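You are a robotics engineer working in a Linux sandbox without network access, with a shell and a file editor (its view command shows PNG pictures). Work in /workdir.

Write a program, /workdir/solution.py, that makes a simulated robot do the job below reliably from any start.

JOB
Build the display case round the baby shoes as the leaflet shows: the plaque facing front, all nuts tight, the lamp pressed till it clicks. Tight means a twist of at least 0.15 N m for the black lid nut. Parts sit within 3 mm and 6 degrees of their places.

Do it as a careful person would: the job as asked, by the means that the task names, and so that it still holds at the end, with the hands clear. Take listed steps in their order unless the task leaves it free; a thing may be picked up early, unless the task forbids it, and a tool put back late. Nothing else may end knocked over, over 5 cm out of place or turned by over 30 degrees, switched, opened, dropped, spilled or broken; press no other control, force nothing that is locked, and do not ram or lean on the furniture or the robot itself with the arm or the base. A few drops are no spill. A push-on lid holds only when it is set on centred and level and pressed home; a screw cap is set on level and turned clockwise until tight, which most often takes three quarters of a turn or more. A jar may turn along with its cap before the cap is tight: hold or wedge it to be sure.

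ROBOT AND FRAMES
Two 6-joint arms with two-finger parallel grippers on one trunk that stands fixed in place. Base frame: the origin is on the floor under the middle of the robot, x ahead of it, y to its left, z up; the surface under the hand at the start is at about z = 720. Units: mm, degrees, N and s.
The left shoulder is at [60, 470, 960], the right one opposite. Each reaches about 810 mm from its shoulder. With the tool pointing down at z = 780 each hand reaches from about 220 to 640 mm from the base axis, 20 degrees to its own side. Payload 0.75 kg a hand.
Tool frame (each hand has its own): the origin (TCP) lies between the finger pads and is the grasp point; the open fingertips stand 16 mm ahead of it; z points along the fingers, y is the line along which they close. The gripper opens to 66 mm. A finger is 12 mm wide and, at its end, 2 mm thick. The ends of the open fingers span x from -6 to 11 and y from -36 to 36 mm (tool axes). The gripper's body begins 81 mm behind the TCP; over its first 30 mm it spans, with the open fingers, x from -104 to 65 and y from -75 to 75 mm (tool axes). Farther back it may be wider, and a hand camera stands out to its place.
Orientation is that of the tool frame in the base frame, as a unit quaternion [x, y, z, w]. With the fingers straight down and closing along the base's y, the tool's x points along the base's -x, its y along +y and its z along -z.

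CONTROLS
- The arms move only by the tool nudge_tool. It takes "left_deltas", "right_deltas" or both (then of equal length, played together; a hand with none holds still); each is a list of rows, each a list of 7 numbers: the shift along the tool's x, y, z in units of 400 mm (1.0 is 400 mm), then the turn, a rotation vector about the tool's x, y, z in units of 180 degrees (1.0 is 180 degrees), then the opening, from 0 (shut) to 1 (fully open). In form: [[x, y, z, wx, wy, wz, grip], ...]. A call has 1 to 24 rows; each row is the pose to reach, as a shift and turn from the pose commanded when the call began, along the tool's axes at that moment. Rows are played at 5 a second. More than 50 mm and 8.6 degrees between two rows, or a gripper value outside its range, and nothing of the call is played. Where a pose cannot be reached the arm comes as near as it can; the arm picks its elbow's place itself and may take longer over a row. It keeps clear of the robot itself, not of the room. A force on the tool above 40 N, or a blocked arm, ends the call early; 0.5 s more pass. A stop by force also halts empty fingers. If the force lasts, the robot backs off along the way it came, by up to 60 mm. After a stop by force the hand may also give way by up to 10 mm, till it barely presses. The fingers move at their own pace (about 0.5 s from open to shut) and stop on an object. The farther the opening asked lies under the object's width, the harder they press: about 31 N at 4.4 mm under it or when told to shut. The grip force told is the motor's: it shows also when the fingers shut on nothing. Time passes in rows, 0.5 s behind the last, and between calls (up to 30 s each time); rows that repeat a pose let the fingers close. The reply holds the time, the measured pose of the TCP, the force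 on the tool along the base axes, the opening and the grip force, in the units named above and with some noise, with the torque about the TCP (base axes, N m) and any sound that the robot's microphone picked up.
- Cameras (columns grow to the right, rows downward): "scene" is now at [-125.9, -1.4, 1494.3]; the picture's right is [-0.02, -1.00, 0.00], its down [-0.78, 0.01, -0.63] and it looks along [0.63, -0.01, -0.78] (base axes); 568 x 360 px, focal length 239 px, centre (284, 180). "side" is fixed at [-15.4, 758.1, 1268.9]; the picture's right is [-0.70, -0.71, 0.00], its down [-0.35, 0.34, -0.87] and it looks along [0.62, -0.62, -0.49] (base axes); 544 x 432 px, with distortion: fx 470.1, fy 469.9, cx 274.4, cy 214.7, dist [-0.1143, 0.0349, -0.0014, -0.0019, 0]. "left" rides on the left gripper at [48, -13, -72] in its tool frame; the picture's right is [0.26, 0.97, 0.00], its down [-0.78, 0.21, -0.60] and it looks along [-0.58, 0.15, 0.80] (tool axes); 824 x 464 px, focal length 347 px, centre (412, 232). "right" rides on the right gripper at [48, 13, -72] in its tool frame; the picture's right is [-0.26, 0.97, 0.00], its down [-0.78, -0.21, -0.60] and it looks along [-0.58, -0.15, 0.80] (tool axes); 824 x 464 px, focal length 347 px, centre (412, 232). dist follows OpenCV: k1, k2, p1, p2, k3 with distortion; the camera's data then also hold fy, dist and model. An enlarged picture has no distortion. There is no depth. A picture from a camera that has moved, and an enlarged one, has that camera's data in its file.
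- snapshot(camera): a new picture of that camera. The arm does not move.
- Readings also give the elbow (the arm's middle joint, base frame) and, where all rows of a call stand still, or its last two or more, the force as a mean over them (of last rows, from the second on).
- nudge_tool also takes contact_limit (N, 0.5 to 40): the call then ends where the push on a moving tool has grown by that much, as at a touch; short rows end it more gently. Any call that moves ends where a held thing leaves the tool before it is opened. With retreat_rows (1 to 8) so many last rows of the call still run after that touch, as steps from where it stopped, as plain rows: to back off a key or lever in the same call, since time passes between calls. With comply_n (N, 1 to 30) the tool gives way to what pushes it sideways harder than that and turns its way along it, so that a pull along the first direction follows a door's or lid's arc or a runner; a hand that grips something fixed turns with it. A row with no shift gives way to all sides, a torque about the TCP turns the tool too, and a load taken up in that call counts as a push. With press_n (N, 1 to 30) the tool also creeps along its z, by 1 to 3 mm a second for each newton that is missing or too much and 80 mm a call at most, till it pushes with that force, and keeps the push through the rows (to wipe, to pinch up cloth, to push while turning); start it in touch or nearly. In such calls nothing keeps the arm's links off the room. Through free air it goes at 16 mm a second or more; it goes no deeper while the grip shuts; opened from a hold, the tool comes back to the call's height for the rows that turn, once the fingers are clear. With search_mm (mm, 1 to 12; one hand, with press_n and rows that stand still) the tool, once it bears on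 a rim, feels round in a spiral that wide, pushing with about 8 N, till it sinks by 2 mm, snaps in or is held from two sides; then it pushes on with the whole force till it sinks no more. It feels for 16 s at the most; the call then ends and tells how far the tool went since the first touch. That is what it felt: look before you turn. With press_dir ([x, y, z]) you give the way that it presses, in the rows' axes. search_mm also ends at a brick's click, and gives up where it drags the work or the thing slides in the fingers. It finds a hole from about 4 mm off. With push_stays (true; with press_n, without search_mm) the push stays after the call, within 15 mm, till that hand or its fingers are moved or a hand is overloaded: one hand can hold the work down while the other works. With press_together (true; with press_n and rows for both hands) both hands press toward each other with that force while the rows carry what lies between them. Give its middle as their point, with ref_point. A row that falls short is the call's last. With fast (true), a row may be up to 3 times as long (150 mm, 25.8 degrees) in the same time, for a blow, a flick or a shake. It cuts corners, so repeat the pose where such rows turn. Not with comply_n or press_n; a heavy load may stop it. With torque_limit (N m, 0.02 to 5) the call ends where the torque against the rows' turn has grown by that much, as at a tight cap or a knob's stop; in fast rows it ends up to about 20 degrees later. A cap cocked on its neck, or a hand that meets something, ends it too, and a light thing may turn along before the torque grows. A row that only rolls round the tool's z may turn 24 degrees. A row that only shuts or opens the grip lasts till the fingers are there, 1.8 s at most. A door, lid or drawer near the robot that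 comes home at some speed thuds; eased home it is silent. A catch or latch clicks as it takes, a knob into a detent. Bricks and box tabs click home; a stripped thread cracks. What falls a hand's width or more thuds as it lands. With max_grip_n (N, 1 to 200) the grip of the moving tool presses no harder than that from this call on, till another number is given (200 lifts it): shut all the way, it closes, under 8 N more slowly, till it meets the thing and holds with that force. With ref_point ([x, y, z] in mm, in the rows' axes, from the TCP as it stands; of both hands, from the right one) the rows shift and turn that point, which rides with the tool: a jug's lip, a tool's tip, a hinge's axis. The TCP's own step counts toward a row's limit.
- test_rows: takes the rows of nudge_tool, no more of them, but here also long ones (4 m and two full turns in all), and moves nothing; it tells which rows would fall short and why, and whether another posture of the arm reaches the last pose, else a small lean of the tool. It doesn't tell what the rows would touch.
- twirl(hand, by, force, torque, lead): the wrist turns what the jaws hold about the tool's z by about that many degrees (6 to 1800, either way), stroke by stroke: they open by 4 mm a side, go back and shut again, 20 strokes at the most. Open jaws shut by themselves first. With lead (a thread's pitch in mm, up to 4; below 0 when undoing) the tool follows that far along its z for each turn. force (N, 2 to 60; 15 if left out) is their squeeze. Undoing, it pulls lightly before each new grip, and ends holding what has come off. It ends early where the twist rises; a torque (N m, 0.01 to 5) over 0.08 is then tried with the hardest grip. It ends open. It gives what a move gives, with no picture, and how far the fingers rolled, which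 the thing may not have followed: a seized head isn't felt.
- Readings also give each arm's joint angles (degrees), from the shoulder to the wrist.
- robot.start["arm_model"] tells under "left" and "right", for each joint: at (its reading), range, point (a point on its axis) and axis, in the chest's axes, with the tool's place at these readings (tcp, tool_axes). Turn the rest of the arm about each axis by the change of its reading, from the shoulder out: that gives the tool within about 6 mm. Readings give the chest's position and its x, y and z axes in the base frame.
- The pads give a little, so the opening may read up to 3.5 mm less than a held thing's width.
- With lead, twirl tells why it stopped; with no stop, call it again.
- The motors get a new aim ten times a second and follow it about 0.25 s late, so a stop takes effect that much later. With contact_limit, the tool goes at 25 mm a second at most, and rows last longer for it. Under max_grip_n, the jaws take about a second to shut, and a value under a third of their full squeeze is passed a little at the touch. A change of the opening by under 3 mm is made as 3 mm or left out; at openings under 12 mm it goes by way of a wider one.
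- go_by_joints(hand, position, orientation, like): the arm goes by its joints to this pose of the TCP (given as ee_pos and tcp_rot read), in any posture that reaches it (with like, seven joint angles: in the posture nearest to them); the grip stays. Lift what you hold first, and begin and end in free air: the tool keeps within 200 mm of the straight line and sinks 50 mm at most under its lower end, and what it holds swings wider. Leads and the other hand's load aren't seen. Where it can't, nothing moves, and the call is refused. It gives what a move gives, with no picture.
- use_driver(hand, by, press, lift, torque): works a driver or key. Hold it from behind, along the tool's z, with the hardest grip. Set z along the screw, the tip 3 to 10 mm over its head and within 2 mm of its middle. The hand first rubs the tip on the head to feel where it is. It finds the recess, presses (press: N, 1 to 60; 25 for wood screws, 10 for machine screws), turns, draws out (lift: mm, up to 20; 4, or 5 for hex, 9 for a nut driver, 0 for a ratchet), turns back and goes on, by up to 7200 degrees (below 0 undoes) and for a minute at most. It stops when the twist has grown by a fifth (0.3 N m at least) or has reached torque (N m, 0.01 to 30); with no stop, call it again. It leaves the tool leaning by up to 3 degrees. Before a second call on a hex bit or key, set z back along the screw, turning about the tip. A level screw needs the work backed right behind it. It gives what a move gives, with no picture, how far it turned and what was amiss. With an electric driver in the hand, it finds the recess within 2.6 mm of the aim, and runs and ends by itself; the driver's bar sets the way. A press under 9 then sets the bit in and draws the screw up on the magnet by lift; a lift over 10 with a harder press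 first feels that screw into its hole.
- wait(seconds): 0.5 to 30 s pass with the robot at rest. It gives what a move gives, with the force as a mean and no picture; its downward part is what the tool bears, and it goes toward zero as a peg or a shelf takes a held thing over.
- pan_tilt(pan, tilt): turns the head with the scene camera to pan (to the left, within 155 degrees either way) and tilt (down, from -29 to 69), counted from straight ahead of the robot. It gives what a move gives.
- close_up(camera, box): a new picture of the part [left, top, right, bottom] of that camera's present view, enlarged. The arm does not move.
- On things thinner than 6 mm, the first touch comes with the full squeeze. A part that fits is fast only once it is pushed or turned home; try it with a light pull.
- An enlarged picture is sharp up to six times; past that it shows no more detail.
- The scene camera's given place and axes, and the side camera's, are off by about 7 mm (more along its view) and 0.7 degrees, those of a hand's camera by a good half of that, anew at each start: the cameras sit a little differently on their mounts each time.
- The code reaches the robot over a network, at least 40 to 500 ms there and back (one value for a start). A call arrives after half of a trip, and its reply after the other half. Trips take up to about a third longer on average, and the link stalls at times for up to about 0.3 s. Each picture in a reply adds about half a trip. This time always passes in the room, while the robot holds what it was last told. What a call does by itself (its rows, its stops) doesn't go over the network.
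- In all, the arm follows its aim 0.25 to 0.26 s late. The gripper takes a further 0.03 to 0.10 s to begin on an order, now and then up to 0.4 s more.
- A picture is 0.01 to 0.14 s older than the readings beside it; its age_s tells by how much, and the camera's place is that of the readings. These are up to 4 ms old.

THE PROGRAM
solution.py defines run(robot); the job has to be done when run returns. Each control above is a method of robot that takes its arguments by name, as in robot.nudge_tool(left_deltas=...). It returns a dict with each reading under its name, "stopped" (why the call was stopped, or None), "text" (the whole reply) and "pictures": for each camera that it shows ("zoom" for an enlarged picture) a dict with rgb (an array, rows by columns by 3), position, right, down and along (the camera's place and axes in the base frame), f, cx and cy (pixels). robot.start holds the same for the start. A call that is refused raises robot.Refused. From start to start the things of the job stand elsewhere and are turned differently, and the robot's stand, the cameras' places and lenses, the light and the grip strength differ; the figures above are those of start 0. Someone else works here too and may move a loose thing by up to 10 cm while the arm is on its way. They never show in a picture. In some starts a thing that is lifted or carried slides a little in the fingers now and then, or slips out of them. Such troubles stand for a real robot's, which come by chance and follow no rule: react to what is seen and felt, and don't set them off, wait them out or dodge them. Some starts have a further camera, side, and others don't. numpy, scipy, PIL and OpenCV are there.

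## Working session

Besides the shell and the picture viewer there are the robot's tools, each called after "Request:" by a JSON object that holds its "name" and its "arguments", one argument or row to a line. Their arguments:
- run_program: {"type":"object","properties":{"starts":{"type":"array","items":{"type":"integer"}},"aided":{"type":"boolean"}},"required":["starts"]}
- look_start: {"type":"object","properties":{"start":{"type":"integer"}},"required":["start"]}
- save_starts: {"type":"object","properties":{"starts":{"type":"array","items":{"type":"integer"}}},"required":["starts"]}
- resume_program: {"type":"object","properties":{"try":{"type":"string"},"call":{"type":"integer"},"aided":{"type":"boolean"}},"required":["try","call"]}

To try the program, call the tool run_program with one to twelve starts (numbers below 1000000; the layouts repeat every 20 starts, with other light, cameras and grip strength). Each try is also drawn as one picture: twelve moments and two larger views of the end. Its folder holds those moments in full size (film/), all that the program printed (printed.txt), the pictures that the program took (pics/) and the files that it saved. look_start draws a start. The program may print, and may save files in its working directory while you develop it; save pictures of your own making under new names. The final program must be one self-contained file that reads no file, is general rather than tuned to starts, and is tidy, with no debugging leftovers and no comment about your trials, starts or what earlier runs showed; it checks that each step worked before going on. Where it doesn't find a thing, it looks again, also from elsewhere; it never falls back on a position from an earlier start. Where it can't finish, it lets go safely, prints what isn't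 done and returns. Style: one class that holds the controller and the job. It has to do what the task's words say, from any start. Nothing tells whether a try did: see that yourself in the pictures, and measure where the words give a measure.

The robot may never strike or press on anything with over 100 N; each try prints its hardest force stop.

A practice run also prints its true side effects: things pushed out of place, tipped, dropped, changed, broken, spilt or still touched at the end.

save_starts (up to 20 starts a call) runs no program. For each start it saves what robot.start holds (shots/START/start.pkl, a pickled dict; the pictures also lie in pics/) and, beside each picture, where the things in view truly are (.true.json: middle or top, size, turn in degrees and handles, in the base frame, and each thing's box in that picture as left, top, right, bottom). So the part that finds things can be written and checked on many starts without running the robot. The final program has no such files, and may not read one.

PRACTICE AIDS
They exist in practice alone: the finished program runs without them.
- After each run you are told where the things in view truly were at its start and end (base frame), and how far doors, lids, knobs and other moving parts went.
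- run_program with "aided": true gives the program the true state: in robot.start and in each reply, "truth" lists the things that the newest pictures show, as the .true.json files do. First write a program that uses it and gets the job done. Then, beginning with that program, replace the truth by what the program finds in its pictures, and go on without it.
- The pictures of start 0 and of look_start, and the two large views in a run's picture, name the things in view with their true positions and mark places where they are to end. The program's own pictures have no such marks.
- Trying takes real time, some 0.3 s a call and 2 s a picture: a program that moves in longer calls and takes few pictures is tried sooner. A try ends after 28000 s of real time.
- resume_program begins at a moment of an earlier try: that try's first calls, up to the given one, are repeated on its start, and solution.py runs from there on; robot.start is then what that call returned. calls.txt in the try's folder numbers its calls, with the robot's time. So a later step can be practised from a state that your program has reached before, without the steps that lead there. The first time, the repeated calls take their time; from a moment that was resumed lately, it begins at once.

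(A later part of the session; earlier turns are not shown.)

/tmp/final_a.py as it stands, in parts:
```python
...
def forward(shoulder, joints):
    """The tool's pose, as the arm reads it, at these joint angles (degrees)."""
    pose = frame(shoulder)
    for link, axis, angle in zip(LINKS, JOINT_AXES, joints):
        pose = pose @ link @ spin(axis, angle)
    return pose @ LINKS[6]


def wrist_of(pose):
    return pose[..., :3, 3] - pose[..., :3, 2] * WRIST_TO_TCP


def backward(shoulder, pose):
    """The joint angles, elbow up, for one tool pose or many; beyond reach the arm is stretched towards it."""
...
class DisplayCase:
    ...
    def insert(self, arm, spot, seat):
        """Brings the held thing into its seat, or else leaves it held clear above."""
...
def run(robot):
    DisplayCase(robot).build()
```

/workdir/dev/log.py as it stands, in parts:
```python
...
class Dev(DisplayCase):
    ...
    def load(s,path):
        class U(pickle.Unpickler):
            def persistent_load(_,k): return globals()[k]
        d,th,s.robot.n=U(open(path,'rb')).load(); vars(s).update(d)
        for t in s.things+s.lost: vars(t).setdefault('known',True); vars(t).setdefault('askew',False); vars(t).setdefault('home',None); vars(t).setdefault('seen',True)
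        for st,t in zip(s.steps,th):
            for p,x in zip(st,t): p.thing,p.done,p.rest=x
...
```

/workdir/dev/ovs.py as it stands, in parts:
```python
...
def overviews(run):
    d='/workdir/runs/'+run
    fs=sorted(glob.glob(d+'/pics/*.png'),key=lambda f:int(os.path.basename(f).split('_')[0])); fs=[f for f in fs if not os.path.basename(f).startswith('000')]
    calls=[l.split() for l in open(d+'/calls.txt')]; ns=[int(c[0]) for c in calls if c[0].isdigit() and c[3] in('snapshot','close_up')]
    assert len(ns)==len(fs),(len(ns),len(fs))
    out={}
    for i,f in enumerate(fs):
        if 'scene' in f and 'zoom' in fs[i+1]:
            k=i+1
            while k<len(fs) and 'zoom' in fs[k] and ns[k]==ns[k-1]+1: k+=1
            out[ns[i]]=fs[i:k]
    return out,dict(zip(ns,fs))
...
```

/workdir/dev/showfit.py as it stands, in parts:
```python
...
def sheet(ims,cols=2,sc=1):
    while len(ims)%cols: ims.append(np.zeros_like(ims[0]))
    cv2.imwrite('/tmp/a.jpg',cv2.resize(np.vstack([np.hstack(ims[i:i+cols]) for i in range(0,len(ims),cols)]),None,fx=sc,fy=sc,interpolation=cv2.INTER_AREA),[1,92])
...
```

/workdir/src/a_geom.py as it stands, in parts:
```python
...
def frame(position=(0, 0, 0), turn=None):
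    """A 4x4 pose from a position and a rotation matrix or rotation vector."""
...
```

```bash
cd /workdir && for s in 321 334 336 320 332; do echo == $s; grep -hE "TURN|stroke|SETBACK" runs/024_start$s/log.txt | awk '/TURN/{k=0} {k++; if(k<=6 || /SETBACK/) print}' | cut -c1-170 | head -16; done
```

```text
== 321
[625 t662] TURN right tilt -0.0 rows 20
[633 t675]   stroke 150.29 0.0 z [-0.1 -0.2  3.6 -0.  -0.  -0. ] gap 20.2 [4.6, 3.7, -2.2] [0.06, -0.04, 0.07] None
[638 t689]   stroke 149.85 150.29 z [ 0.  -0.   3.5  0.   0.  -0. ] gap 20.2 [5.1, 4.1, -0.2] [-0.1, 0.21, 0.09] None
[643 t703]   stroke 149.75 300.14 z [ 0.1 -0.1  2.9  0.   0.   0. ] gap 20.2 [6.2, 4.1, 0.1] [-0.11, 0.16, 0.08] None
[648 t716]   stroke 150.19 449.89 z [ 0.1 -0.   2.7 -0.  -0.  -0. ] gap 20.5 [4.7, 1.6, -0.1] [0.07, -0.05, 0.1] None
[653 t730]   stroke 150.27 600.08 z [ 0.1  0.   2.4 -0.   0.  -0. ] gap 20.9 [5.5, 2.3, 0.7] [0.2, -0.11, 0.12] None
[727 t854] TURN right tilt -15.0 rows 20
[738 t874]   stroke 149.95 0.0 z [ 0.2  0.3  4.4  0.   0.  -0. ] gap 20.2 [-6.4, -12.7, 0.6] [0.21, -0.06, 0.13] None
[744 t887]   stroke 150.32 149.95 z [ 0.   0.2  4.  -0.   0.  -0. ] gap 20.2 [-7.9, -12.3, -1.5] [0.26, -0.02, 0.08] None
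[750 t900]   stroke 150.13 300.27 z [ 0.1  0.2  3.7 -0.  -0.  -0. ] gap 20.2 [-7.4, -11.8, 1.0] [0.06, 0.04, 0.07] None
[755 t912]   stroke 149.53 450.41 z [ 0.1  0.2  3.2 -0.  -0.  -0. ] gap 20.5 [-4.6, -10.6, 0.4] [0.2, -0.08, 0.05] None
[760 t923]   stroke 149.99 599.94 z [ 0.1  0.1  2.7 -0.  -0.  -0. ] gap 20.9 [-8.0, -11.3, -0.6] [0.06, 0.09, 0.07] None
[799 t998] SETBACK the fingers do not get round the nut
[803 t1004] TURN left tilt -15.0 rows 20
[811 t1016]   stroke 26.57 1473.13 z [-0.   0.2  0.2  0.  -0.   0. ] gap 20.2 [-3.0, 4.5, -3.4] [0.11, -0.1, -0.16] stopped in row 5 (left hand): the torque grew by the a
[824 t1027]   stroke 22.11 1503.13 z [-0.   0.1  0.3 -0.  -0.  -0. ] gap 20.2 [5.2, -9.8, 0.8] [0.01, 0.05, 0.18] None
== 334
[622 t765] TURN right tilt -0.0 rows 20
[630 t781]   stroke 149.94 0.0 z [ 0.1 -0.1  3.8  0.   0.   0. ] gap 19.9 [6.1, 2.7, -1.6] [-0.09, 0.02, 0.09] None
[636 t795]   stroke 149.91 149.94 z [ 0.3  0.   3.6 -0.   0.   0. ] gap 20.3 [4.9, 3.1, 0.0] [-0.15, 0.1, 0.07] None
[641 t809]   stroke 149.7 299.86 z [ 0.2 -0.1  3.  -0.   0.   0. ] gap 20.6 [8.2, 5.4, -0.8] [-0.15, 0.13, 0.03] None
[646 t823]   stroke 149.98 449.56 z [ 0.2 -0.1  2.5 -0.  -0.   0. ] gap 20.6 [7.4, 3.4, -0.8] [-0.02, -0.14, 0.1] None
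[651 t836]   stroke 149.72 599.54 z [ 0.1 -0.1  2.1 -0.1  0.  -0. ] gap 21.0 [5.2, 2.1, 0.7] [0.05, -0.23, 0.08] None
[724 t971] TURN left tilt -25.0 rows 17
[732 t987]   stroke 127.55 0.0 z [ 0.   0.2  4.5 -0.   0.  -0. ] gap 20.3 [-8.7, 8.4, -0.2] [0.0, -0.12, 0.06] None
[737 t999]   stroke 127.68 127.55 z [ 0.   0.1  4.2 -0.   0.   0. ] gap 20.6 [-10.4, 9.4, -0.3] [-0.11, -0.14, 0.07] None
[742 t1010]   stroke 127.84 255.23 z [ 0.   0.1  3.7 -0.   0.   0. ] gap 20.3 [-8.8, 6.7, 0.4] [0.05, -0.03, 0.11] None
[747 t1022]   stroke 127.68 383.08 z [-0.   0.2  3.4 -0.   0.  -0. ] gap 20.6 [-8.8, 7.7, 0.5] [0.06, -0.06, 0.08] None
[752 t1034]   stroke 128.75 510.75 z [ 0.   0.1  3.  -0.   0.   0. ] gap 20.6 [-9.2, 6.9, -0.7] [0.0, -0.16, 0.09] None
[919 t1305] TURN right tilt -0.0 rows 20
[929 t1330]   stroke 149.92 0.0 z [-0.2 -0.2  3.9 -0.  -0.  -0. ] gap 20.6 [3.3, 3.6, -1.7] [-0.14, 0.11, 0.13] None
[934 t1344]   stroke 149.96 149.92 z [-0.2 -0.1  3.6 -0.  -0.   0. ] gap 21.0 [1.6, 2.1, -0.4] [-0.01, -0.06, 0.06] None
[939 t1359]   stroke 149.77 299.89 z [-0.2 -0.1  3.1 -0.  -0.  -0. ] gap 20.6 [2.4, 3.3, 0.1] [0.16, -0.13, 0.05] None
== 336
[602 t815] TURN right tilt -0.0 rows 20
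[610 t834]   stroke 149.96 0.0 z [ 0.3  0.   4.   0.  -0.  -0. ] gap 20.1 [4.7, 2.2, -3.0] [0.03, -0.1, 0.11] None
[615 t849]   stroke 149.54 149.96 z [ 0.3  0.   3.6 -0.1 -0.   0. ] gap 20.5 [6.9, 3.5, -0.6] [-0.18, 0.04, 0.11] None
[620 t864]   stroke 149.88 299.5 z [ 0.3  0.2  3.8 -0.1 -0.   0. ] gap 20.9 [4.8, 2.3, 0.0] [0.11, -0.09, 0.09] None
[625 t880]   stroke 149.78 449.38 z [ 0.3  0.2  3.3 -0.1 -0.  -0. ] gap 20.9 [5.6, 2.9, 0.5] [0.06, -0.05, 0.08] None
[630 t896]   stroke 149.99 599.16 z [ 0.3  0.2  2.9 -0.1 -0.  -0. ] gap 20.9 [5.3, 2.9, 0.7] [0.07, -0.15, 0.07] None
[713 t1054] TURN right tilt -30.0 rows 17
[723 t1077]   stroke 127.46 0.0 z [ 0.2  0.2  4.7 -0.  -0.   0. ] gap 20.1 [-6.8, -11.6, 1.9] [0.02, -0.02, 0.08] None
[728 t1090]   stroke 126.87 127.46 z [ 0.1  0.1  4.1 -0.  -0.   0. ] gap 20.9 [-4.2, -9.2, 0.3] [0.17, -0.04, 0.08] None
[733 t1102]   stroke 127.71 254.33 z [ 0.1  0.1  3.7 -0.  -0.  -0. ] gap 20.1 [-5.0, -9.2, 0.2] [0.09, -0.03, 0.08] None
[738 t1116]   stroke 127.56 382.04 z [ 0.1  0.1  3.3 -0.  -0.   0. ] gap 20.9 [-6.1, -10.2, -0.8] [0.14, 0.02, 0.03] None
[743 t1129]   stroke 127.68 509.6 z [ 0.2  0.1  3.1 -0.   0.   0. ] gap 20.1 [-5.9, -10.8, 0.5] [0.13, -0.02, 0.1] None
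[827 t1305] TURN right tilt -0.0 rows 20
[835 t1324]   stroke 150.08 0.0 z [-0.3 -0.3  3.6  0.  -0.  -0. ] gap 20.9 [5.1, 5.5, -4.2] [0.04, -0.02, 0.07] None
[841 t1339]   stroke 149.91 150.08 z [-0.3 -0.1  3.5  0.  -0.  -0. ] gap 20.1 [2.9, 3.5, -3.3] [0.08, -0.18, 0.14] None
[846 t1353]   stroke 149.43 300.0 z [-0.4 -0.2  3.   0.   0.   0. ] gap 20.1 [3.2, 3.9, 0.0] [-0.16, -0.05, 0.12] None
== 320
[593 t744] SETBACK the short pane does not sit in its place
[790 t954] TURN right tilt -40.0 rows 11
[799 t973]   stroke 82.33 0.0 z [-0.1  0.   4.  -0.  -0.  -0. ] gap 20.1 [-4.1, -6.7, -1.1] [0.11, 0.07, 0.08] None
[804 t982]   stroke 82.89 82.33 z [ 0.1 -0.   3.7 -0.   0.  -0. ] gap 20.8 [-6.3, -9.5, 1.9] [0.11, 0.01, 0.1] None
[809 t991]   stroke 82.77 165.22 z [ 0.  -0.   3.6 -0.   0.  -0. ] gap 20.8 [-5.7, -8.0, -0.2] [0.12, 0.0, 0.08] None
[814 t1001]   stroke 83.18 247.99 z [-0.  -0.   3.4 -0.  -0.  -0. ] gap 20.1 [-3.7, -6.6, 0.3] [0.12, 0.03, 0.09] None
[819 t1010]   stroke 83.28 331.17 z [ 0.  -0.   3.1 -0.  -0.  -0. ] gap 20.5 [-2.4, -6.2, 0.0] [0.12, 0.03, 0.09] None
[1100 t1372] TURN left tilt -5.0 rows 20
[1110 t1392]   stroke 149.27 0.0 z [ 0.3  0.1  4.3 -0.1  0.   0. ] gap 20.1 [-11.6, 5.9, 1.7] [-0.06, -0.1, 0.05] None
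[1116 t1406]   stroke 149.9 149.27 z [ 0.2  0.   3.8 -0.1  0.1 -0. ] gap 20.1 [-10.3, 4.7, -0.5] [0.01, -0.17, 0.08] None
[1121 t1418]   stroke 149.06 299.17 z [ 0.3  0.   3.4 -0.   0.   0. ] gap 20.5 [-9.9, 6.4, -0.1] [0.03, -0.08, 0.08] None
[1126 t1431]   stroke 149.72 448.23 z [ 0.3  0.   3.1 -0.  -0.  -0. ] gap 20.5 [-8.8, 4.4, 0.1] [0.09, -0.13, 0.11] None
[1132 t1444]   stroke 149.7 597.95 z [ 0.2 -0.   2.5 -0.1  0.  -0. ] gap 20.8 [-8.6, 4.9, 1.4] [-0.09, -0.11, 0.11] None
[1207 t1565] TURN right tilt -5.0 rows 20
[1219 t1588]   stroke 149.46 0.0 z [-0.1 -0.1  4.  -0.   0.   0. ] gap 20.8 [-9.3, -13.9, -0.3] [0.12, -0.05, 0.06] None
[1224 t1601]   stroke 149.56 149.46 z [-0.1 -0.1  3.5 -0.  -0.   0. ] gap 20.8 [-7.2, -11.8, 1.1] [0.12, -0.1, 0.11] None
== 332
[642 t907] TURN right tilt -30.0 rows 16
[651 t929]   stroke 119.28 0.0 z [ 0.4 -0.1  3.4 -0.  -0.   0. ] gap 20.2 [-5.4, -10.2, -0.5] [0.24, -0.13, 0.07] None
[656 t941]   stroke 121.04 119.28 z [ 0.2 -0.2  2.7 -0.  -0.  -0. ] gap 20.5 [-5.9, -9.2, 0.0] [0.08, 0.01, 0.06] None
[661 t953]   stroke 120.41 240.32 z [ 0.3 -0.1  2.5 -0.  -0.   0. ] gap 20.8 [-5.6, -10.3, -0.6] [0.25, -0.01, 0.11] None
[666 t965]   stroke 120.28 360.73 z [ 0.3 -0.1  2.2 -0.  -0.  -0. ] gap 19.8 [-7.0, -12.1, 1.6] [0.16, -0.04, 0.11] None
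[671 t978]   stroke 120.23 481.01 z [ 0.2 -0.2  1.6 -0.   0.   0. ] gap 20.5 [-5.4, -10.4, 0.8] [0.05, -0.04, 0.09] None
[769 t1149] TURN left tilt -0.0 rows 20
[777 t1166]   stroke 150.17 0.0 z [ 0.1  0.2  4.5 -0.  -0.   0. ] gap 20.2 [5.5, -4.8, -0.4] [-0.02, -0.02, 0.05] None
[784 t1182]   stroke 149.58 150.17 z [ 0.1  0.1  4.  -0.   0.  -0. ] gap 20.2 [8.0, -5.6, -0.1] [0.02, 0.19, 0.11] None
[789 t1196]   stroke 150.09 299.75 z [ 0.1  0.1  3.5 -0.  -0.   0. ] gap 20.5 [7.5, -4.7, 0.7] [0.02, 0.05, 0.06] None
[794 t1210]   stroke 150.13 449.84 z [ 0.1  0.1  3.1 -0.  -0.  -0. ] gap 20.8 [5.6, -4.8, -0.6] [0.08, -0.04, 0.05] None
[800 t1225]   stroke 149.92 599.97 z [ 0.1  0.1  2.6 -0.  -0.   0. ] gap 20.8 [3.2, -3.0, -0.2] [-0.18, -0.11, 0.07] None
[873 t1362] TURN right tilt -0.0 rows 20
[883 t1389]   stroke 149.65 0.0 z [-0.6 -0.3  4.2 -0.1 -0.  -0. ] gap 20.2 [2.8, 3.1, -0.2] [0.1, -0.13, 0.09] None
[888 t1403]   stroke 149.78 149.65 z [-0.3 -0.4  3.5 -0.  -0.  -0. ] gap 20.5 [5.5, 7.6, -0.3] [-0.02, -0.16, 0.11] None
[893 t1417]   stroke 149.67 299.43 z [-0.3 -0.4  3.   0.  -0.  -0. ] gap 20.8 [5.2, 8.4, -0.8] [-0.13, 0.11, 0.07] None
```

```bash
cd /workdir && cat > /tmp/t12.py <<'EOF'
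import pickle,glob,re,numpy as np
np.set_printoptions(precision=1,suppress=True,linewidth=200)
for d in sorted(glob.glob('runs/024_start*')):
    mv={m['n']:m for m in pickle.load(open(d+'/moves.pkl','rb'))}
    k=0
    for l in open(d+'/log.txt'):
        if 'TURN' in l: 
            if k: print(out)
            out=d[-3:]+' '+' '.join(l.split()[3:])+' zmiss:'; k=1
        elif ' stroke ' in l:
            n=int(l[1:].split()[0]); m=mv.get(n)
            if m and m['k']>4: out+=' %.1f'%m['miss'][2]
    print(out)
EOF
python3 /tmp/t12.py
```

```text
320 right tilt -40.0 rows 11 zmiss: -0.9 0.4 -0.0 0.3 -0.2 -0.9 0.3 1.0 2.5 1.7 1.2 0.2 -0.6 1.6 0.8 1.7 0.7 0.6 -0.8 -0.1 0.7 -0.2 1.3 2.0
320 left tilt -5.0 rows 20 zmiss: 1.2 -1.0 -0.5 -1.3 -1.1 0.9 -1.2 -0.4 -0.8 -1.2
320 right tilt -5.0 rows 20 zmiss: 0.9 0.2 0.7 -0.3 -1.4 0.1 -2.5 -0.3 -0.6 -0.3
320 left tilt -0.0 rows 20 zmiss: -1.1 -1.1 -0.7 -1.0 -1.5 -0.3 0.2 -1.0 -1.3 -0.7
321 right tilt -0.0 rows 20 zmiss: 0.2 -0.6 -0.2 -0.4 -0.6 -0.2 0.3 -0.1 -1.0 -0.2
321 right tilt -15.0 rows 20 zmiss: -1.7 -2.2 0.6 -0.6 -1.2 -1.5 0.1 -0.8 -0.7 -1.0
321 left tilt -15.0 rows 20 zmiss: -2.9
321 right tilt -0.0 rows 20 zmiss: -0.6 -0.1 -0.3 -0.1 -0.3 -0.3 0.2 0.2 -0.2 -0.5
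321 right tilt -0.0 rows 20 zmiss: -1.1 0.1 -1.4 -1.3 -1.2 -0.9 -0.7 -0.4 -1.7 -1.3
323 right tilt -10.0 rows 20 zmiss: 0.3 0.4 -0.1 0.7 -0.3 -0.4 -1.0 -0.5 0.9 -0.6
323 left tilt -5.0 rows 20 zmiss: -0.4 -0.9 0.1 -0.8 -0.9 -0.8 -0.9 -0.6 -1.0 -1.7 1.5
323 right tilt -0.0 rows 20 zmiss: -1.3 -1.4 -0.9 0.1 -0.7 -0.7 -0.6 -0.3 -0.2 0.5 -0.4
323 left tilt -0.0 rows 20 zmiss: -1.3 -1.7 -0.3 -1.2 -0.2 -0.9 -0.1 -0.6 0.1 -0.3
324 right tilt -5.0 rows 20 zmiss: -0.9 -2.0 -1.9 0.1 0.4 -1.8 -1.7 -2.2 -1.4 -1.9
324 left tilt -0.0 rows 20 zmiss: 0.1 -0.6 -2.1 -1.2 -2.1 -0.4 -1.6 0.6 -1.1 -0.3
324 right tilt -0.0 rows 20 zmiss: -0.9 -2.0 -0.7 -0.9 -1.2 -0.9 0.0 -0.6 -0.3 -0.4 0.2
324 left tilt -0.0 rows 20 zmiss: -0.9 -1.5 -0.5 -0.4 -1.8 -0.9 0.7 0.1 -1.1 -0.2
326 right tilt -0.0 rows 20 zmiss: -0.5 1.2 0.8 -0.3 0.1 -0.3 1.1 -1.3 -0.5 0.2
326 left tilt -25.0 rows 17 zmiss: -1.4 -0.8 -1.4 -0.9 -1.5 -1.0 -1.2 -1.0 -1.6 -1.3 -1.2 -0.3
326 right tilt -0.0 rows 20 zmiss: 0.5 0.1 -0.8 0.1 -0.7 -0.7 -0.4 -0.4 -0.4 -0.1
326 left tilt -0.0 rows 20 zmiss: 0.3 -0.8 -0.6 -0.5 -0.8 -0.4 -0.3 -1.3 -0.8 -0.2
327 right tilt -0.0 rows 20 zmiss: -0.4 -0.9 -0.9 -1.3 0.6 -0.5 -0.5 -0.1 0.1 -0.8
327 left tilt -0.0 rows 20 zmiss: -0.1 0.2 -2.6 -0.8 0.0 -0.6 -0.7 -0.2 -0.3 -0.8
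327 right tilt -0.0 rows 20 zmiss: -0.1 -0.6 -1.9 0.3 -1.4 -0.1 -0.2 -0.3 -0.1 -0.7 0.4
327 left tilt -0.0 rows 20 zmiss: 0.1 -0.3 -1.0 -0.6 -0.0 -0.5 -0.4 -0.3 -0.2 -0.7 -0.2 -0.0
328 right tilt -15.0 rows 20 zmiss: 1.5 -0.2 -0.5 -0.1 -0.7 -0.1 -0.5 -0.2 -0.3 -0.5
328 left tilt -5.0 rows 20 zmiss: -1.1 -0.9 -0.7 -1.8 -0.6 0.2 -1.7 -1.0 -1.3 -0.9
328 right tilt -0.0 rows 20 zmiss: 0.2 -1.1 -0.7 -1.0 -0.1 -0.1 -0.2 0.7 0.1 -0.0
328 left tilt -0.0 rows 20 zmiss: -1.3 -0.5 -0.4 -0.6 -0.5 -0.5 -0.3 0.1 -0.1 0.0
329 right tilt -0.0 rows 20 zmiss: -0.4 -0.1 -1.2 -0.6 -0.6 0.4 -0.1 -0.2 -0.6 0.2
329 left tilt -0.0 rows 20 zmiss: -1.6 -1.3 -0.8 -1.0 -0.3 -0.9 -0.3 -1.0 -1.0 -1.4 -0.1
329 right tilt -0.0 rows 20 zmiss: -1.1 -1.2 -0.6 -0.3 0.0 0.6 -0.7 -0.6 -0.1 -0.8
329 left tilt -0.0 rows 20 zmiss: -1.0 -0.7 -0.2 -0.6 -0.2 0.4 -1.0 -0.1 -0.4 -0.3
332 right tilt -30.0 rows 16 zmiss: -4.1 0.9 0.2 0.7 0.2 0.6 -4.3 -2.8 0.6 -2.5 -1.3 -2.3 -0.6
332 left tilt -0.0 rows 20 zmiss: -0.5 0.9 -0.8 -1.8 -0.4 -0.3 -0.9 -0.7 -0.4 -0.3
332 right tilt -0.0 rows 20 zmiss: 0.5 -2.5 -2.0 -0.2 -0.2 -0.4 -0.4 -0.7 -0.4 -0.6
332 left tilt -0.0 rows 20 zmiss: -1.6 -0.7 -0.6 -0.9 -0.2 -0.3 -0.4 -0.1 -0.6 -0.4
334 right tilt -0.0 rows 20 zmiss: -1.0 0.1 -1.8 0.1 -0.0 0.3 -0.3 -0.3 1.1 -0.1
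334 left tilt -25.0 rows 17 zmiss: -0.9 -1.1 -0.9 -1.4 -1.9 -1.4 -0.6 -1.2 -1.7 -1.0 -1.3 0.2 0.2 0.5 -0.7 0.1
334 right tilt -0.0 rows 20 zmiss: 0.6 0.5 -0.7 0.1 -0.6 -0.4 -0.0 -0.6 -0.6 -0.4
334 left tilt -0.0 rows 20 zmiss: -1.9 -0.8 -0.5 0.0 0.4 -0.2 0.9 0.1 -0.3 0.5
336 right tilt -0.0 rows 20 zmiss: 0.3 -1.3 -1.1 -1.0 -0.7 -0.6 -0.8 -0.4 -0.5 -1.3
336 right tilt -30.0 rows 17 zmiss: 0.9 -0.7 -0.4 -0.5 -0.1 -0.5 -0.5 -0.6 -0.1 -1.2 -0.1 -0.6
336 right tilt -0.0 rows 20 zmiss: -0.5 -0.5 0.2 -0.1 0.4 -1.0 -0.1 -0.2 -0.3 -1.3
336 left tilt -0.0 rows 20 zmiss: -1.2 -0.6 -1.6 -0.4 0.0 -0.1 -0.5 0.0 -0.0 0.2
337 right tilt -0.0 rows 20 zmiss: -0.7 0.2 -0.5 -1.1 -0.0 0.8 -0.8 0.5 -0.6 0.3
337 left tilt -0.0 rows 20 zmiss: -1.9 -0.9 -0.8 -1.3 -0.0 -0.7 -0.2 -0.5 0.2 -0.7
337 right tilt -0.0 rows 20 zmiss: -0.9 -2.1 0.8 -1.4 -0.5 -0.9 0.1 0.0 -1.0 0.2
337 left tilt -0.0 rows 20 zmiss: -0.5 -0.6 -0.1 0.3 -0.3 -0.8 0.3 0.3 -0.9 -0.1
```

```bash
cd /workdir && python3 dev/sheet.py /tmp/b.jpg runs/027_start341 816 818 829 837 -c 2 -s 2.2 -r -x 250,40,620,330; cat > /tmp/t13.py <<'EOF'
import json,sys,numpy as np,pickle
sys.path.insert(0,'/workdir'); from solution import *
np.set_printoptions(precision=1,suppress=True)
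d='runs/027_start341/pics/'
def cam(n,c):
    j=json.load(open(f'{d}{n:03d}_{c}.json')); return j
print(cam(816,'right'))
mount=frame([48,13,-72],np.array([[-0.26,0.97,0],[-0.78,-0.21,-0.6],[-0.58,-0.15,0.8]]).T)
for n in (816,818,829,837):
    j=cam(n,'right'); P=frame(j['position'],np.array([j['right'],j['down'],j['along']]).T)@np.linalg.inv(mount)
    u,_,v=np.linalg.svd(P[:3,:3]); P[:3,:3]=u@v
    sh=np.array([60,-470,960.]); print(n,P[:3,3],P[:3,2]*100,backward(sh,P),np.linalg.norm(wrist_of(P)-sh))
EOF
python3 /tmp/t13.py
```

```text
{'position': [450.3, -64.8, 964.0], 'right': [-0.9362, -0.3473, 0.0537], 'down': [-0.1788, 0.6025, 0.7778], 'along': [-0.3024, 0.7187, -0.6262], 'f': 346.7, 'cx': 412.0, 'cy': 232.0, 'age_s': 0.02}
816 [425.   -3.7 906.6] [-13.3  21.7 -96.7] [ 47.2  53.4  34.9  14.2  87.7 -77.7] 593.1398967822597
818 [423.7   0.8 880.3] [-14.2  21.  -96.7] [ 47.6  55.5  35.9  14.3  85.3 -78.6] 592.0791357930673
829 [419.2   9.9 867.3] [-13.   22.3 -96.6] [ 48.5  55.9  37.7  14.3  82.  -78.3] 589.9678860308848
837 [417.8   6.8 860.5] [-13.7  21.8 -96.6] [ 48.4  55.4  39.9  14.5  80.7 -79. ] 587.1319940212227
```

View /tmp/b.jpg

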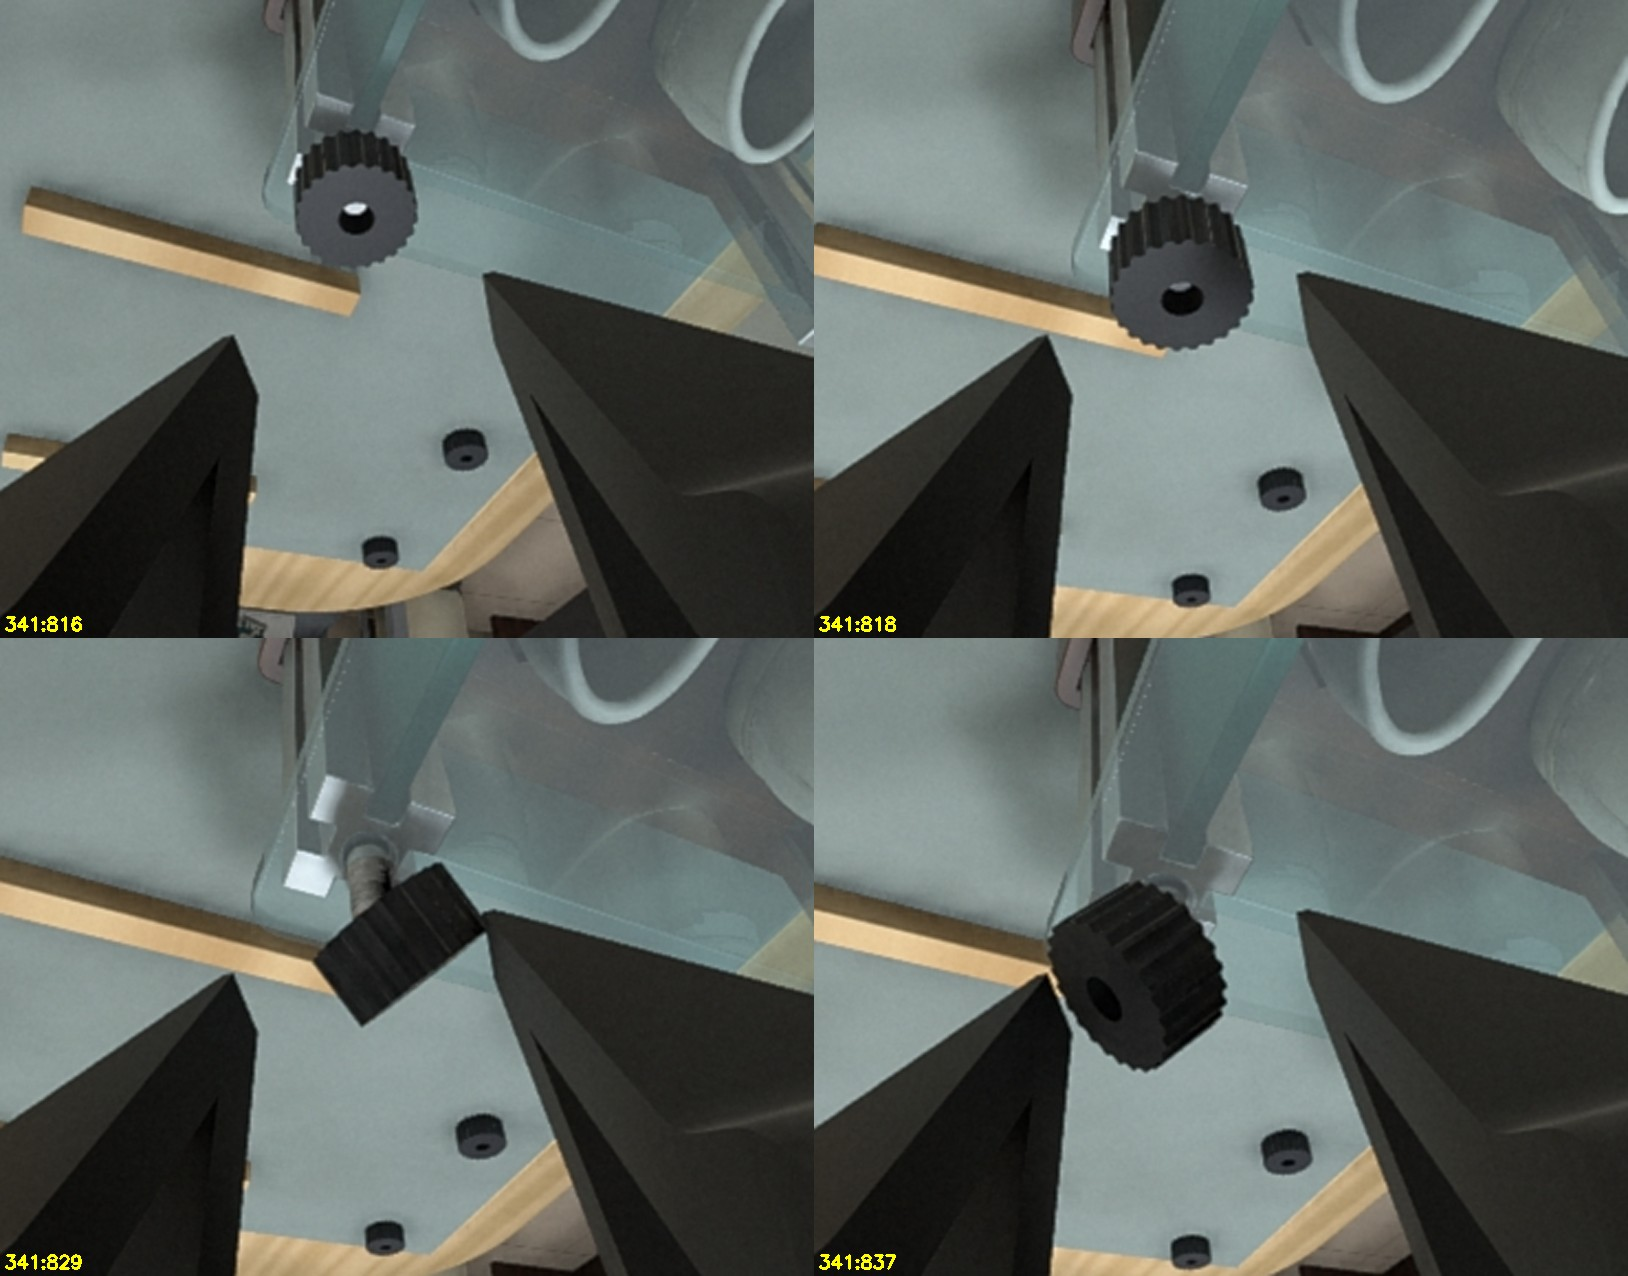

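```bash
cd /workdir && cat > /tmp/t14.py <<'EOF'
import pickle,glob,re,numpy as np,sys
sys.path.insert(0,'/workdir'); from solution import *
np.set_printoptions(precision=2,suppress=True,linewidth=200)
rows=[]
for d in sorted(glob.glob('runs/024_start*')):
    for m in pickle.load(open(d+'/moves.pkl','rb')):
        if m['learn'] and m['step']:
            st=np.linalg.norm(wrist_of(forward(np.zeros(3),m['want'])))
            rows.append((st,*m['miss'],m['k'],m['held'] is not None,np.abs(m['trim']).max()))
r=np.array(rows)
for a,b in zip([300,450,500,540,560,570,580,585,590,593],[450,500,540,560,570,580,585,590,593,620]):
    s=r[(r[:,0]>=a)&(r[:,0]<b)]
    print(a,b,len(s),'rms',np.sqrt((s[:,1:4]**2).mean(0)),'z99',np.percentile(s[:,3],[1,5,50,95,99]),'trim',np.percentile(s[:,6],[50,95]))
for m in pickle.load(open('runs/024_start321/moves.pkl','rb')):
    if 727<m['n']<750 or 785<m['n']<800: print(m['n'],m['k'],'L' if m['learn'] else ' ','want',m['want'][1:3],'dq',(m['want']-m['prev'])[1:3],'got-want',(m['got']-m['want'])[1:3],'aim-want',(m['aim']-m['want'])[1:3],'trim',m['trim'][:,1:3].T.ravel(),'miss',m['miss'])
EOF
python3 /tmp/t14.py
```

```text
300 450 1024 rms [1.11 1.11 1.19] z99 [-3.1  -2.04 -0.18  1.59  2.87] trim [0.26 0.5 ]
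450 500 529 rms [0.9  1.05 1.44] z99 [-3.84 -2.39 -0.07  2.31  3.3 ] trim [0.27 0.54]
500 540 547 rms [0.86 0.94 1.81] z99 [-4.92 -3.29 -0.25  2.82  4.04] trim [0.3  0.68]
540 560 484 rms [0.97 0.93 2.23] z99 [-6.59 -3.65 -0.16  3.48  4.8 ] trim [0.31 0.58]
560 570 360 rms [1.01 1.03 2.62] z99 [-7.29 -4.92 -0.34  3.84  5.4 ] trim [0.32 0.63]
570 580 329 rms [1.17 0.99 2.88] z99 [-7.21 -5.93 -0.01  5.    6.77] trim [0.35 0.71]
580 585 170 rms [0.96 1.   2.68] z99 [-7.83 -5.26 -0.02  3.81  6.66] trim [0.4 0.8]
585 590 265 rms [0.9  0.95 2.3 ] z99 [-7.29 -3.72 -0.16  3.73  7.02] trim [0.39 1.34]
590 593 74 rms [1.2  1.03 3.17] z99 [-6.6  -4.76 -0.17  6.15  7.21] trim [0.29 0.91]
593 620 24 rms [12.39 23.84  3.9 ] z99 [-8.52 -7.97  0.11  4.44  5.13] trim [0.23 0.69]
728 17 L want [-19.64 118.45] dq [0. 0.] got-want [0.14 0.72] aim-want [-0.46 -0.39] trim [-0.01  0.09 -0.16 -0.02] miss [-0.98  0.3  -4.32]
729 19 L want [53.48 35.72] dq [0. 0.] got-want [-0.1  -0.67] aim-want [-1.29 -0.6 ] trim [ 0.04  0.02 -0.04  0.01] miss [-0.38  0.07  4.26]
731 3 L want [54.58 37.26] dq [0.19 0.23] got-want [ 0.03 -0.03] aim-want [-0.56  0.05] trim [-0.   -0.02 -0.35 -0.31] miss [ 0.06  0.07 -0.33]
733 3 L want [55.15 39.42] dq [0.09 0.25] got-want [ 0.51 -0.41] aim-want [-0.59  0.07] trim [-0.   -0.02 -0.35 -0.3 ] miss [-0.17  0.26 -3.06]
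734 2 L want [55.52 40.01] dq [-0.03  0.22] got-want [-0.04  0.94] aim-want [-1.92  0.32] trim [ 0.15  0.29 -0.47 -0.54] miss [-0.14 -0.97 -4.35]
735 1 L want [55.51 40.01] dq [ 0.04 -0.94] got-want [0.06 0.51] aim-want [-0.88 -0.87] trim [ 0.13  0.27 -0.19  0.03] miss [-0.25 -0.78 -3.25]
736 1 L want [55.51 40.01] dq [-0.06 -0.51] got-want [-0.18  0.64] aim-want [-2.05 -1.18] trim [0.14 0.31 0.12 0.18] miss [-0.06 -0.48 -1.46]
738 20   want [56.22 38.52] dq [ 2.46 -4.76] got-want [ 0.17 -0.03] aim-want [-0.89 -1.48] trim [0.04 0.25 0.5  0.37] miss [-0.75  0.18 -1.71]
740 20 L want [55.4  40.36] dq [ 2.31 -4.47] got-want [-0.35 -0.34] aim-want [-0.86 -1.56] trim [0.04 0.25 0.5  0.37] miss [0.79 1.13 5.41]
742 1 L want [55.39 40.37] dq [0.34 0.35] got-want [-0.03  0.33] aim-want [-0.65 -0.48] trim [-0.07  0.04  0.3   0.27] miss [-1.12 -0.7  -1.42]
744 20   want [56.2  38.67] dq [ 2.45 -4.74] got-want [ 0.41 -0.43] aim-want [-0.58 -1.52] trim [-0.08  0.03  0.39  0.47] miss [-0.81  0.13 -2.24]
746 20 L want [55.4  40.45] dq [ 2.3  -4.45] got-want [-0.13 -0.2 ] aim-want [-0.63 -1.45] trim [-0.08  0.03  0.39  0.47] miss [0.81 0.58 2.49]
748 1 L want [55.53 40.12] dq [ 0.26 -0.14] got-want [ 0.03 -0.33] aim-want [-0.55 -1.33] trim [-0.12 -0.05  0.27  0.41] miss [1.41 0.15 1.4 ]
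787 4   want [45.61 52.34] dq [-0.3  -0.11] got-want [0.34 0.48] aim-want [-1.65 -1.59] trim [-0.22 -0.27  0.52  0.53] miss [-1.24 -0.68 -6.16]
791 19 L want [53.67 36.15] dq [0. 0.] got-want [-0.23  0.42] aim-want [-1.18 -0.7 ] trim [0. 0. 0. 0.] miss [-0.28 -0.25 -0.1 ]
793 3 L want [54.4  38.38] dq [0.14 0.2 ] got-want [-0.17  0.21] aim-want [-0.46 -0.45] trim [-0.14 -0.14  0.22  0.22] miss [0.17 0.34 0.6 ]
795 3 L want [55.27 40.  ] dq [0.15 0.15] got-want [ 1.01 -0.92] aim-want [-0.36 -0.58] trim [-0.19 -0.24  0.28  0.35] miss [ 0.45 -1.42 -5.61]
796 2 L want [55.65 40.55] dq [-0.14  0.33] got-want [ 0.37 -0.25] aim-want [-2.01 -0.03] trim [ 0.11  0.36  0.01 -0.2 ] miss [ 0.77 -0.45 -2.41]
797 1 L want [55.65 40.55] dq [-0.37  0.25] got-want [0.21 0.05] aim-want [-2.24  0.12] trim [ 0.33  0.47 -0.06 -0.34] miss [ 0.47 -0.75 -2.31]
798 1 L want [55.65 40.55] dq [-0.21 -0.05] got-want [-0.46  0.52] aim-want [-2.36 -1.02] trim [ 0.45  0.53 -0.05 -0.31] miss [-0.46  1.34  1.83]
799 1 L want [55.64 40.56] dq [ 0.46 -0.52] got-want [-0.38 -0.44] aim-want [-1.   -1.34] trim [ 0.18  0.39  0.27 -0.15] miss [-0.47  1.64  6.47]
```

```bash
cd /workdir && cat > dev/strip.py <<'EOF'
"""python3 dev/strip.py out.jpg run_dir first last [-c cols] [-s scale] [-k kinds]: all raw pictures numbered first..last"""
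import sys,glob,os,subprocess
a=sys.argv[1:]; kinds='zoom,left,right'
if '-k' in a: i=a.index('-k'); kinds=a[i+1]; del a[i:i+2]
ns=sorted(int(os.path.basename(f).split('_')[0]) for f in glob.glob(a[1]+'/pics/*.png') if f[:-4].split('_')[-1] in kinds.split(','))
ns=[str(n) for n in ns if int(a[2])<=n<=int(a[3])]; print(len(ns))
subprocess.run(['python3','dev/sheet.py',a[0],a[1],*ns,'-r',*a[4:]])
EOF
python3 dev/strip.py /tmp/b.jpg runs/027_start347 30 150 -c 6 -s 0.38 -k left,right; ls runs/027_start346/pics | grep -E "scene.png" | sort -n | tr '\n' ' '; ls runs/027_start346/pics | grep png | sort -n | awk -F_ '$1>780' | sed 's/.png//;s/_zoom/z/;s/_left/L/;s/_right/R/' | tr '\n' ' '
```

```text
25
000_scene.png 002_scene.png 005_scene.png 781L 790z 791L 794L 796L 803L 808L 814L 819L 824L 829L 835L 840L 845L 850L 855L 861z 862L 865L 867L 877L 884z 885L 887L 889L 894L 897z 898L 901z 902L 914z 915L 917z 921R 923R 928R 930z 931R 933z 934R 943z 944R 946R 948R 956R 961R 966R 971R 977R 982R 987R 992R 997R 1003z 1004R 1007R 1009R 1016R 1021z 1022R 1025L 1027L 1032L 1034z 1035L 1037z 1038L 1047z 1048L 1050L 1052L 1061L 1067L 1072L 1077L 1082L 1088L 1093L 1098L 1103L 1108z 1109L 1112L 1114L 1121L 1126z 1127L 1130L 1132L 1137L 1139z 1140L 1142z 1143L 1152z 1153L 1156z 1157R 
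```

View /tmp/b.jpg

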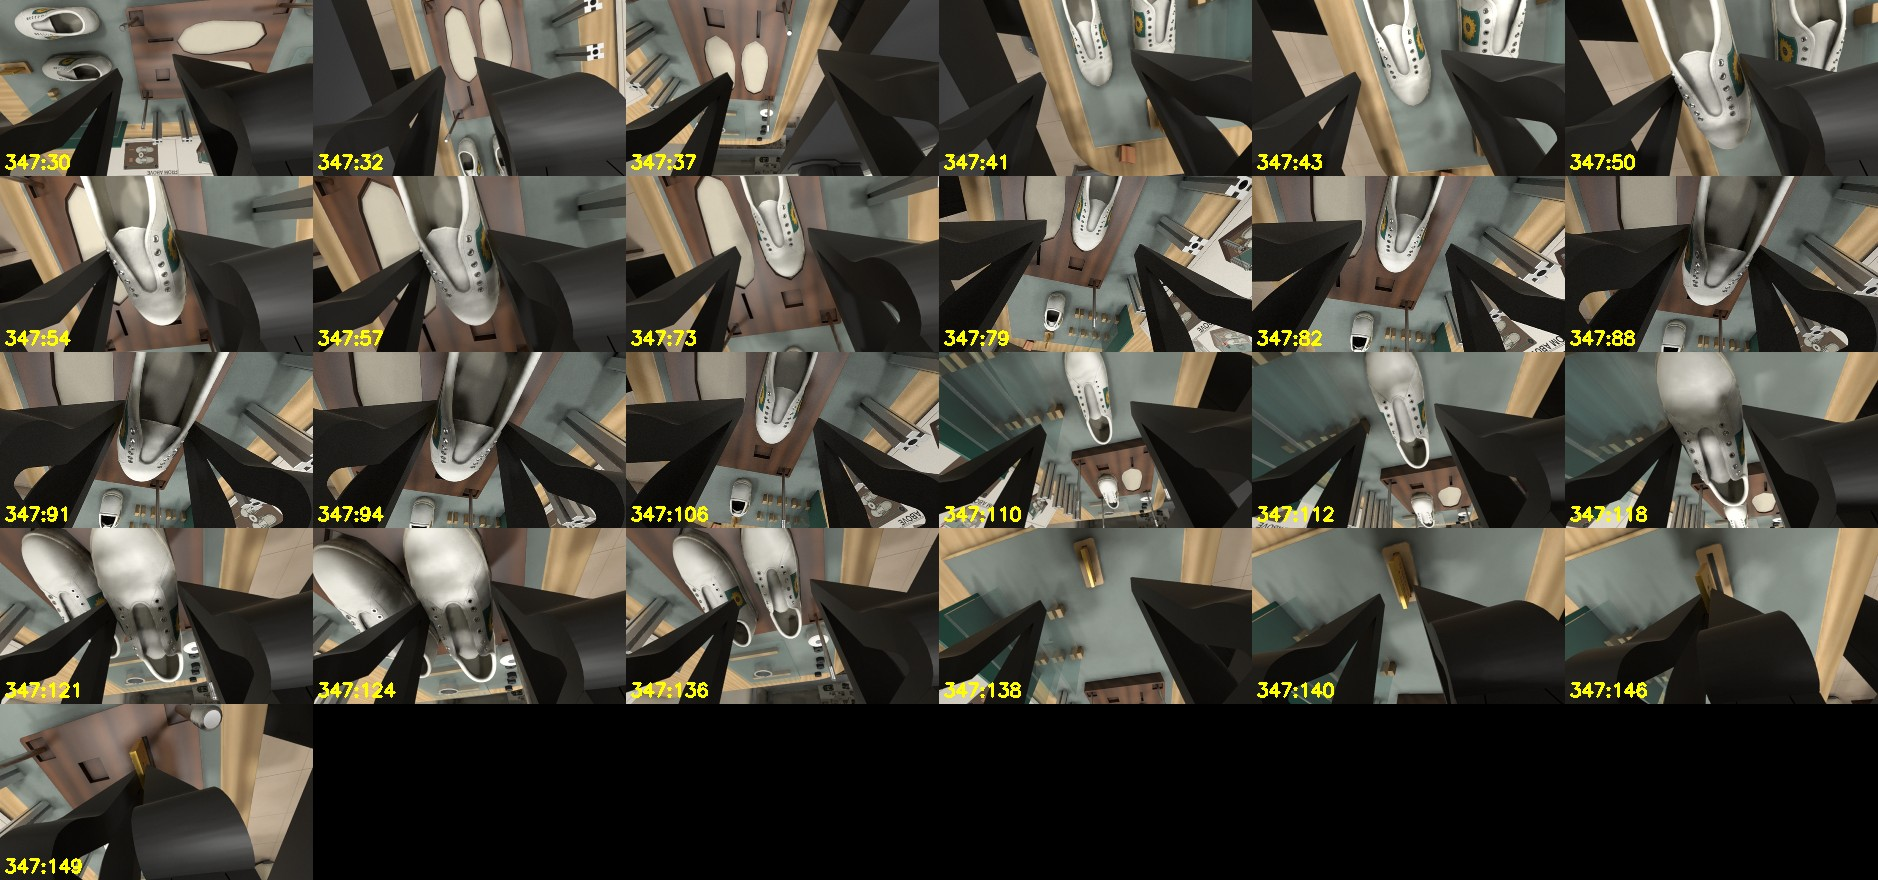

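```bash
cd /workdir && python3 dev/sheet.py /tmp/b.jpg runs/027_start346 865 867 877 885 887 889 894 898 902 915 921 923 -c 4 -s 1.1 -r -x 220,60,620,340
```

```text
(no output)
```

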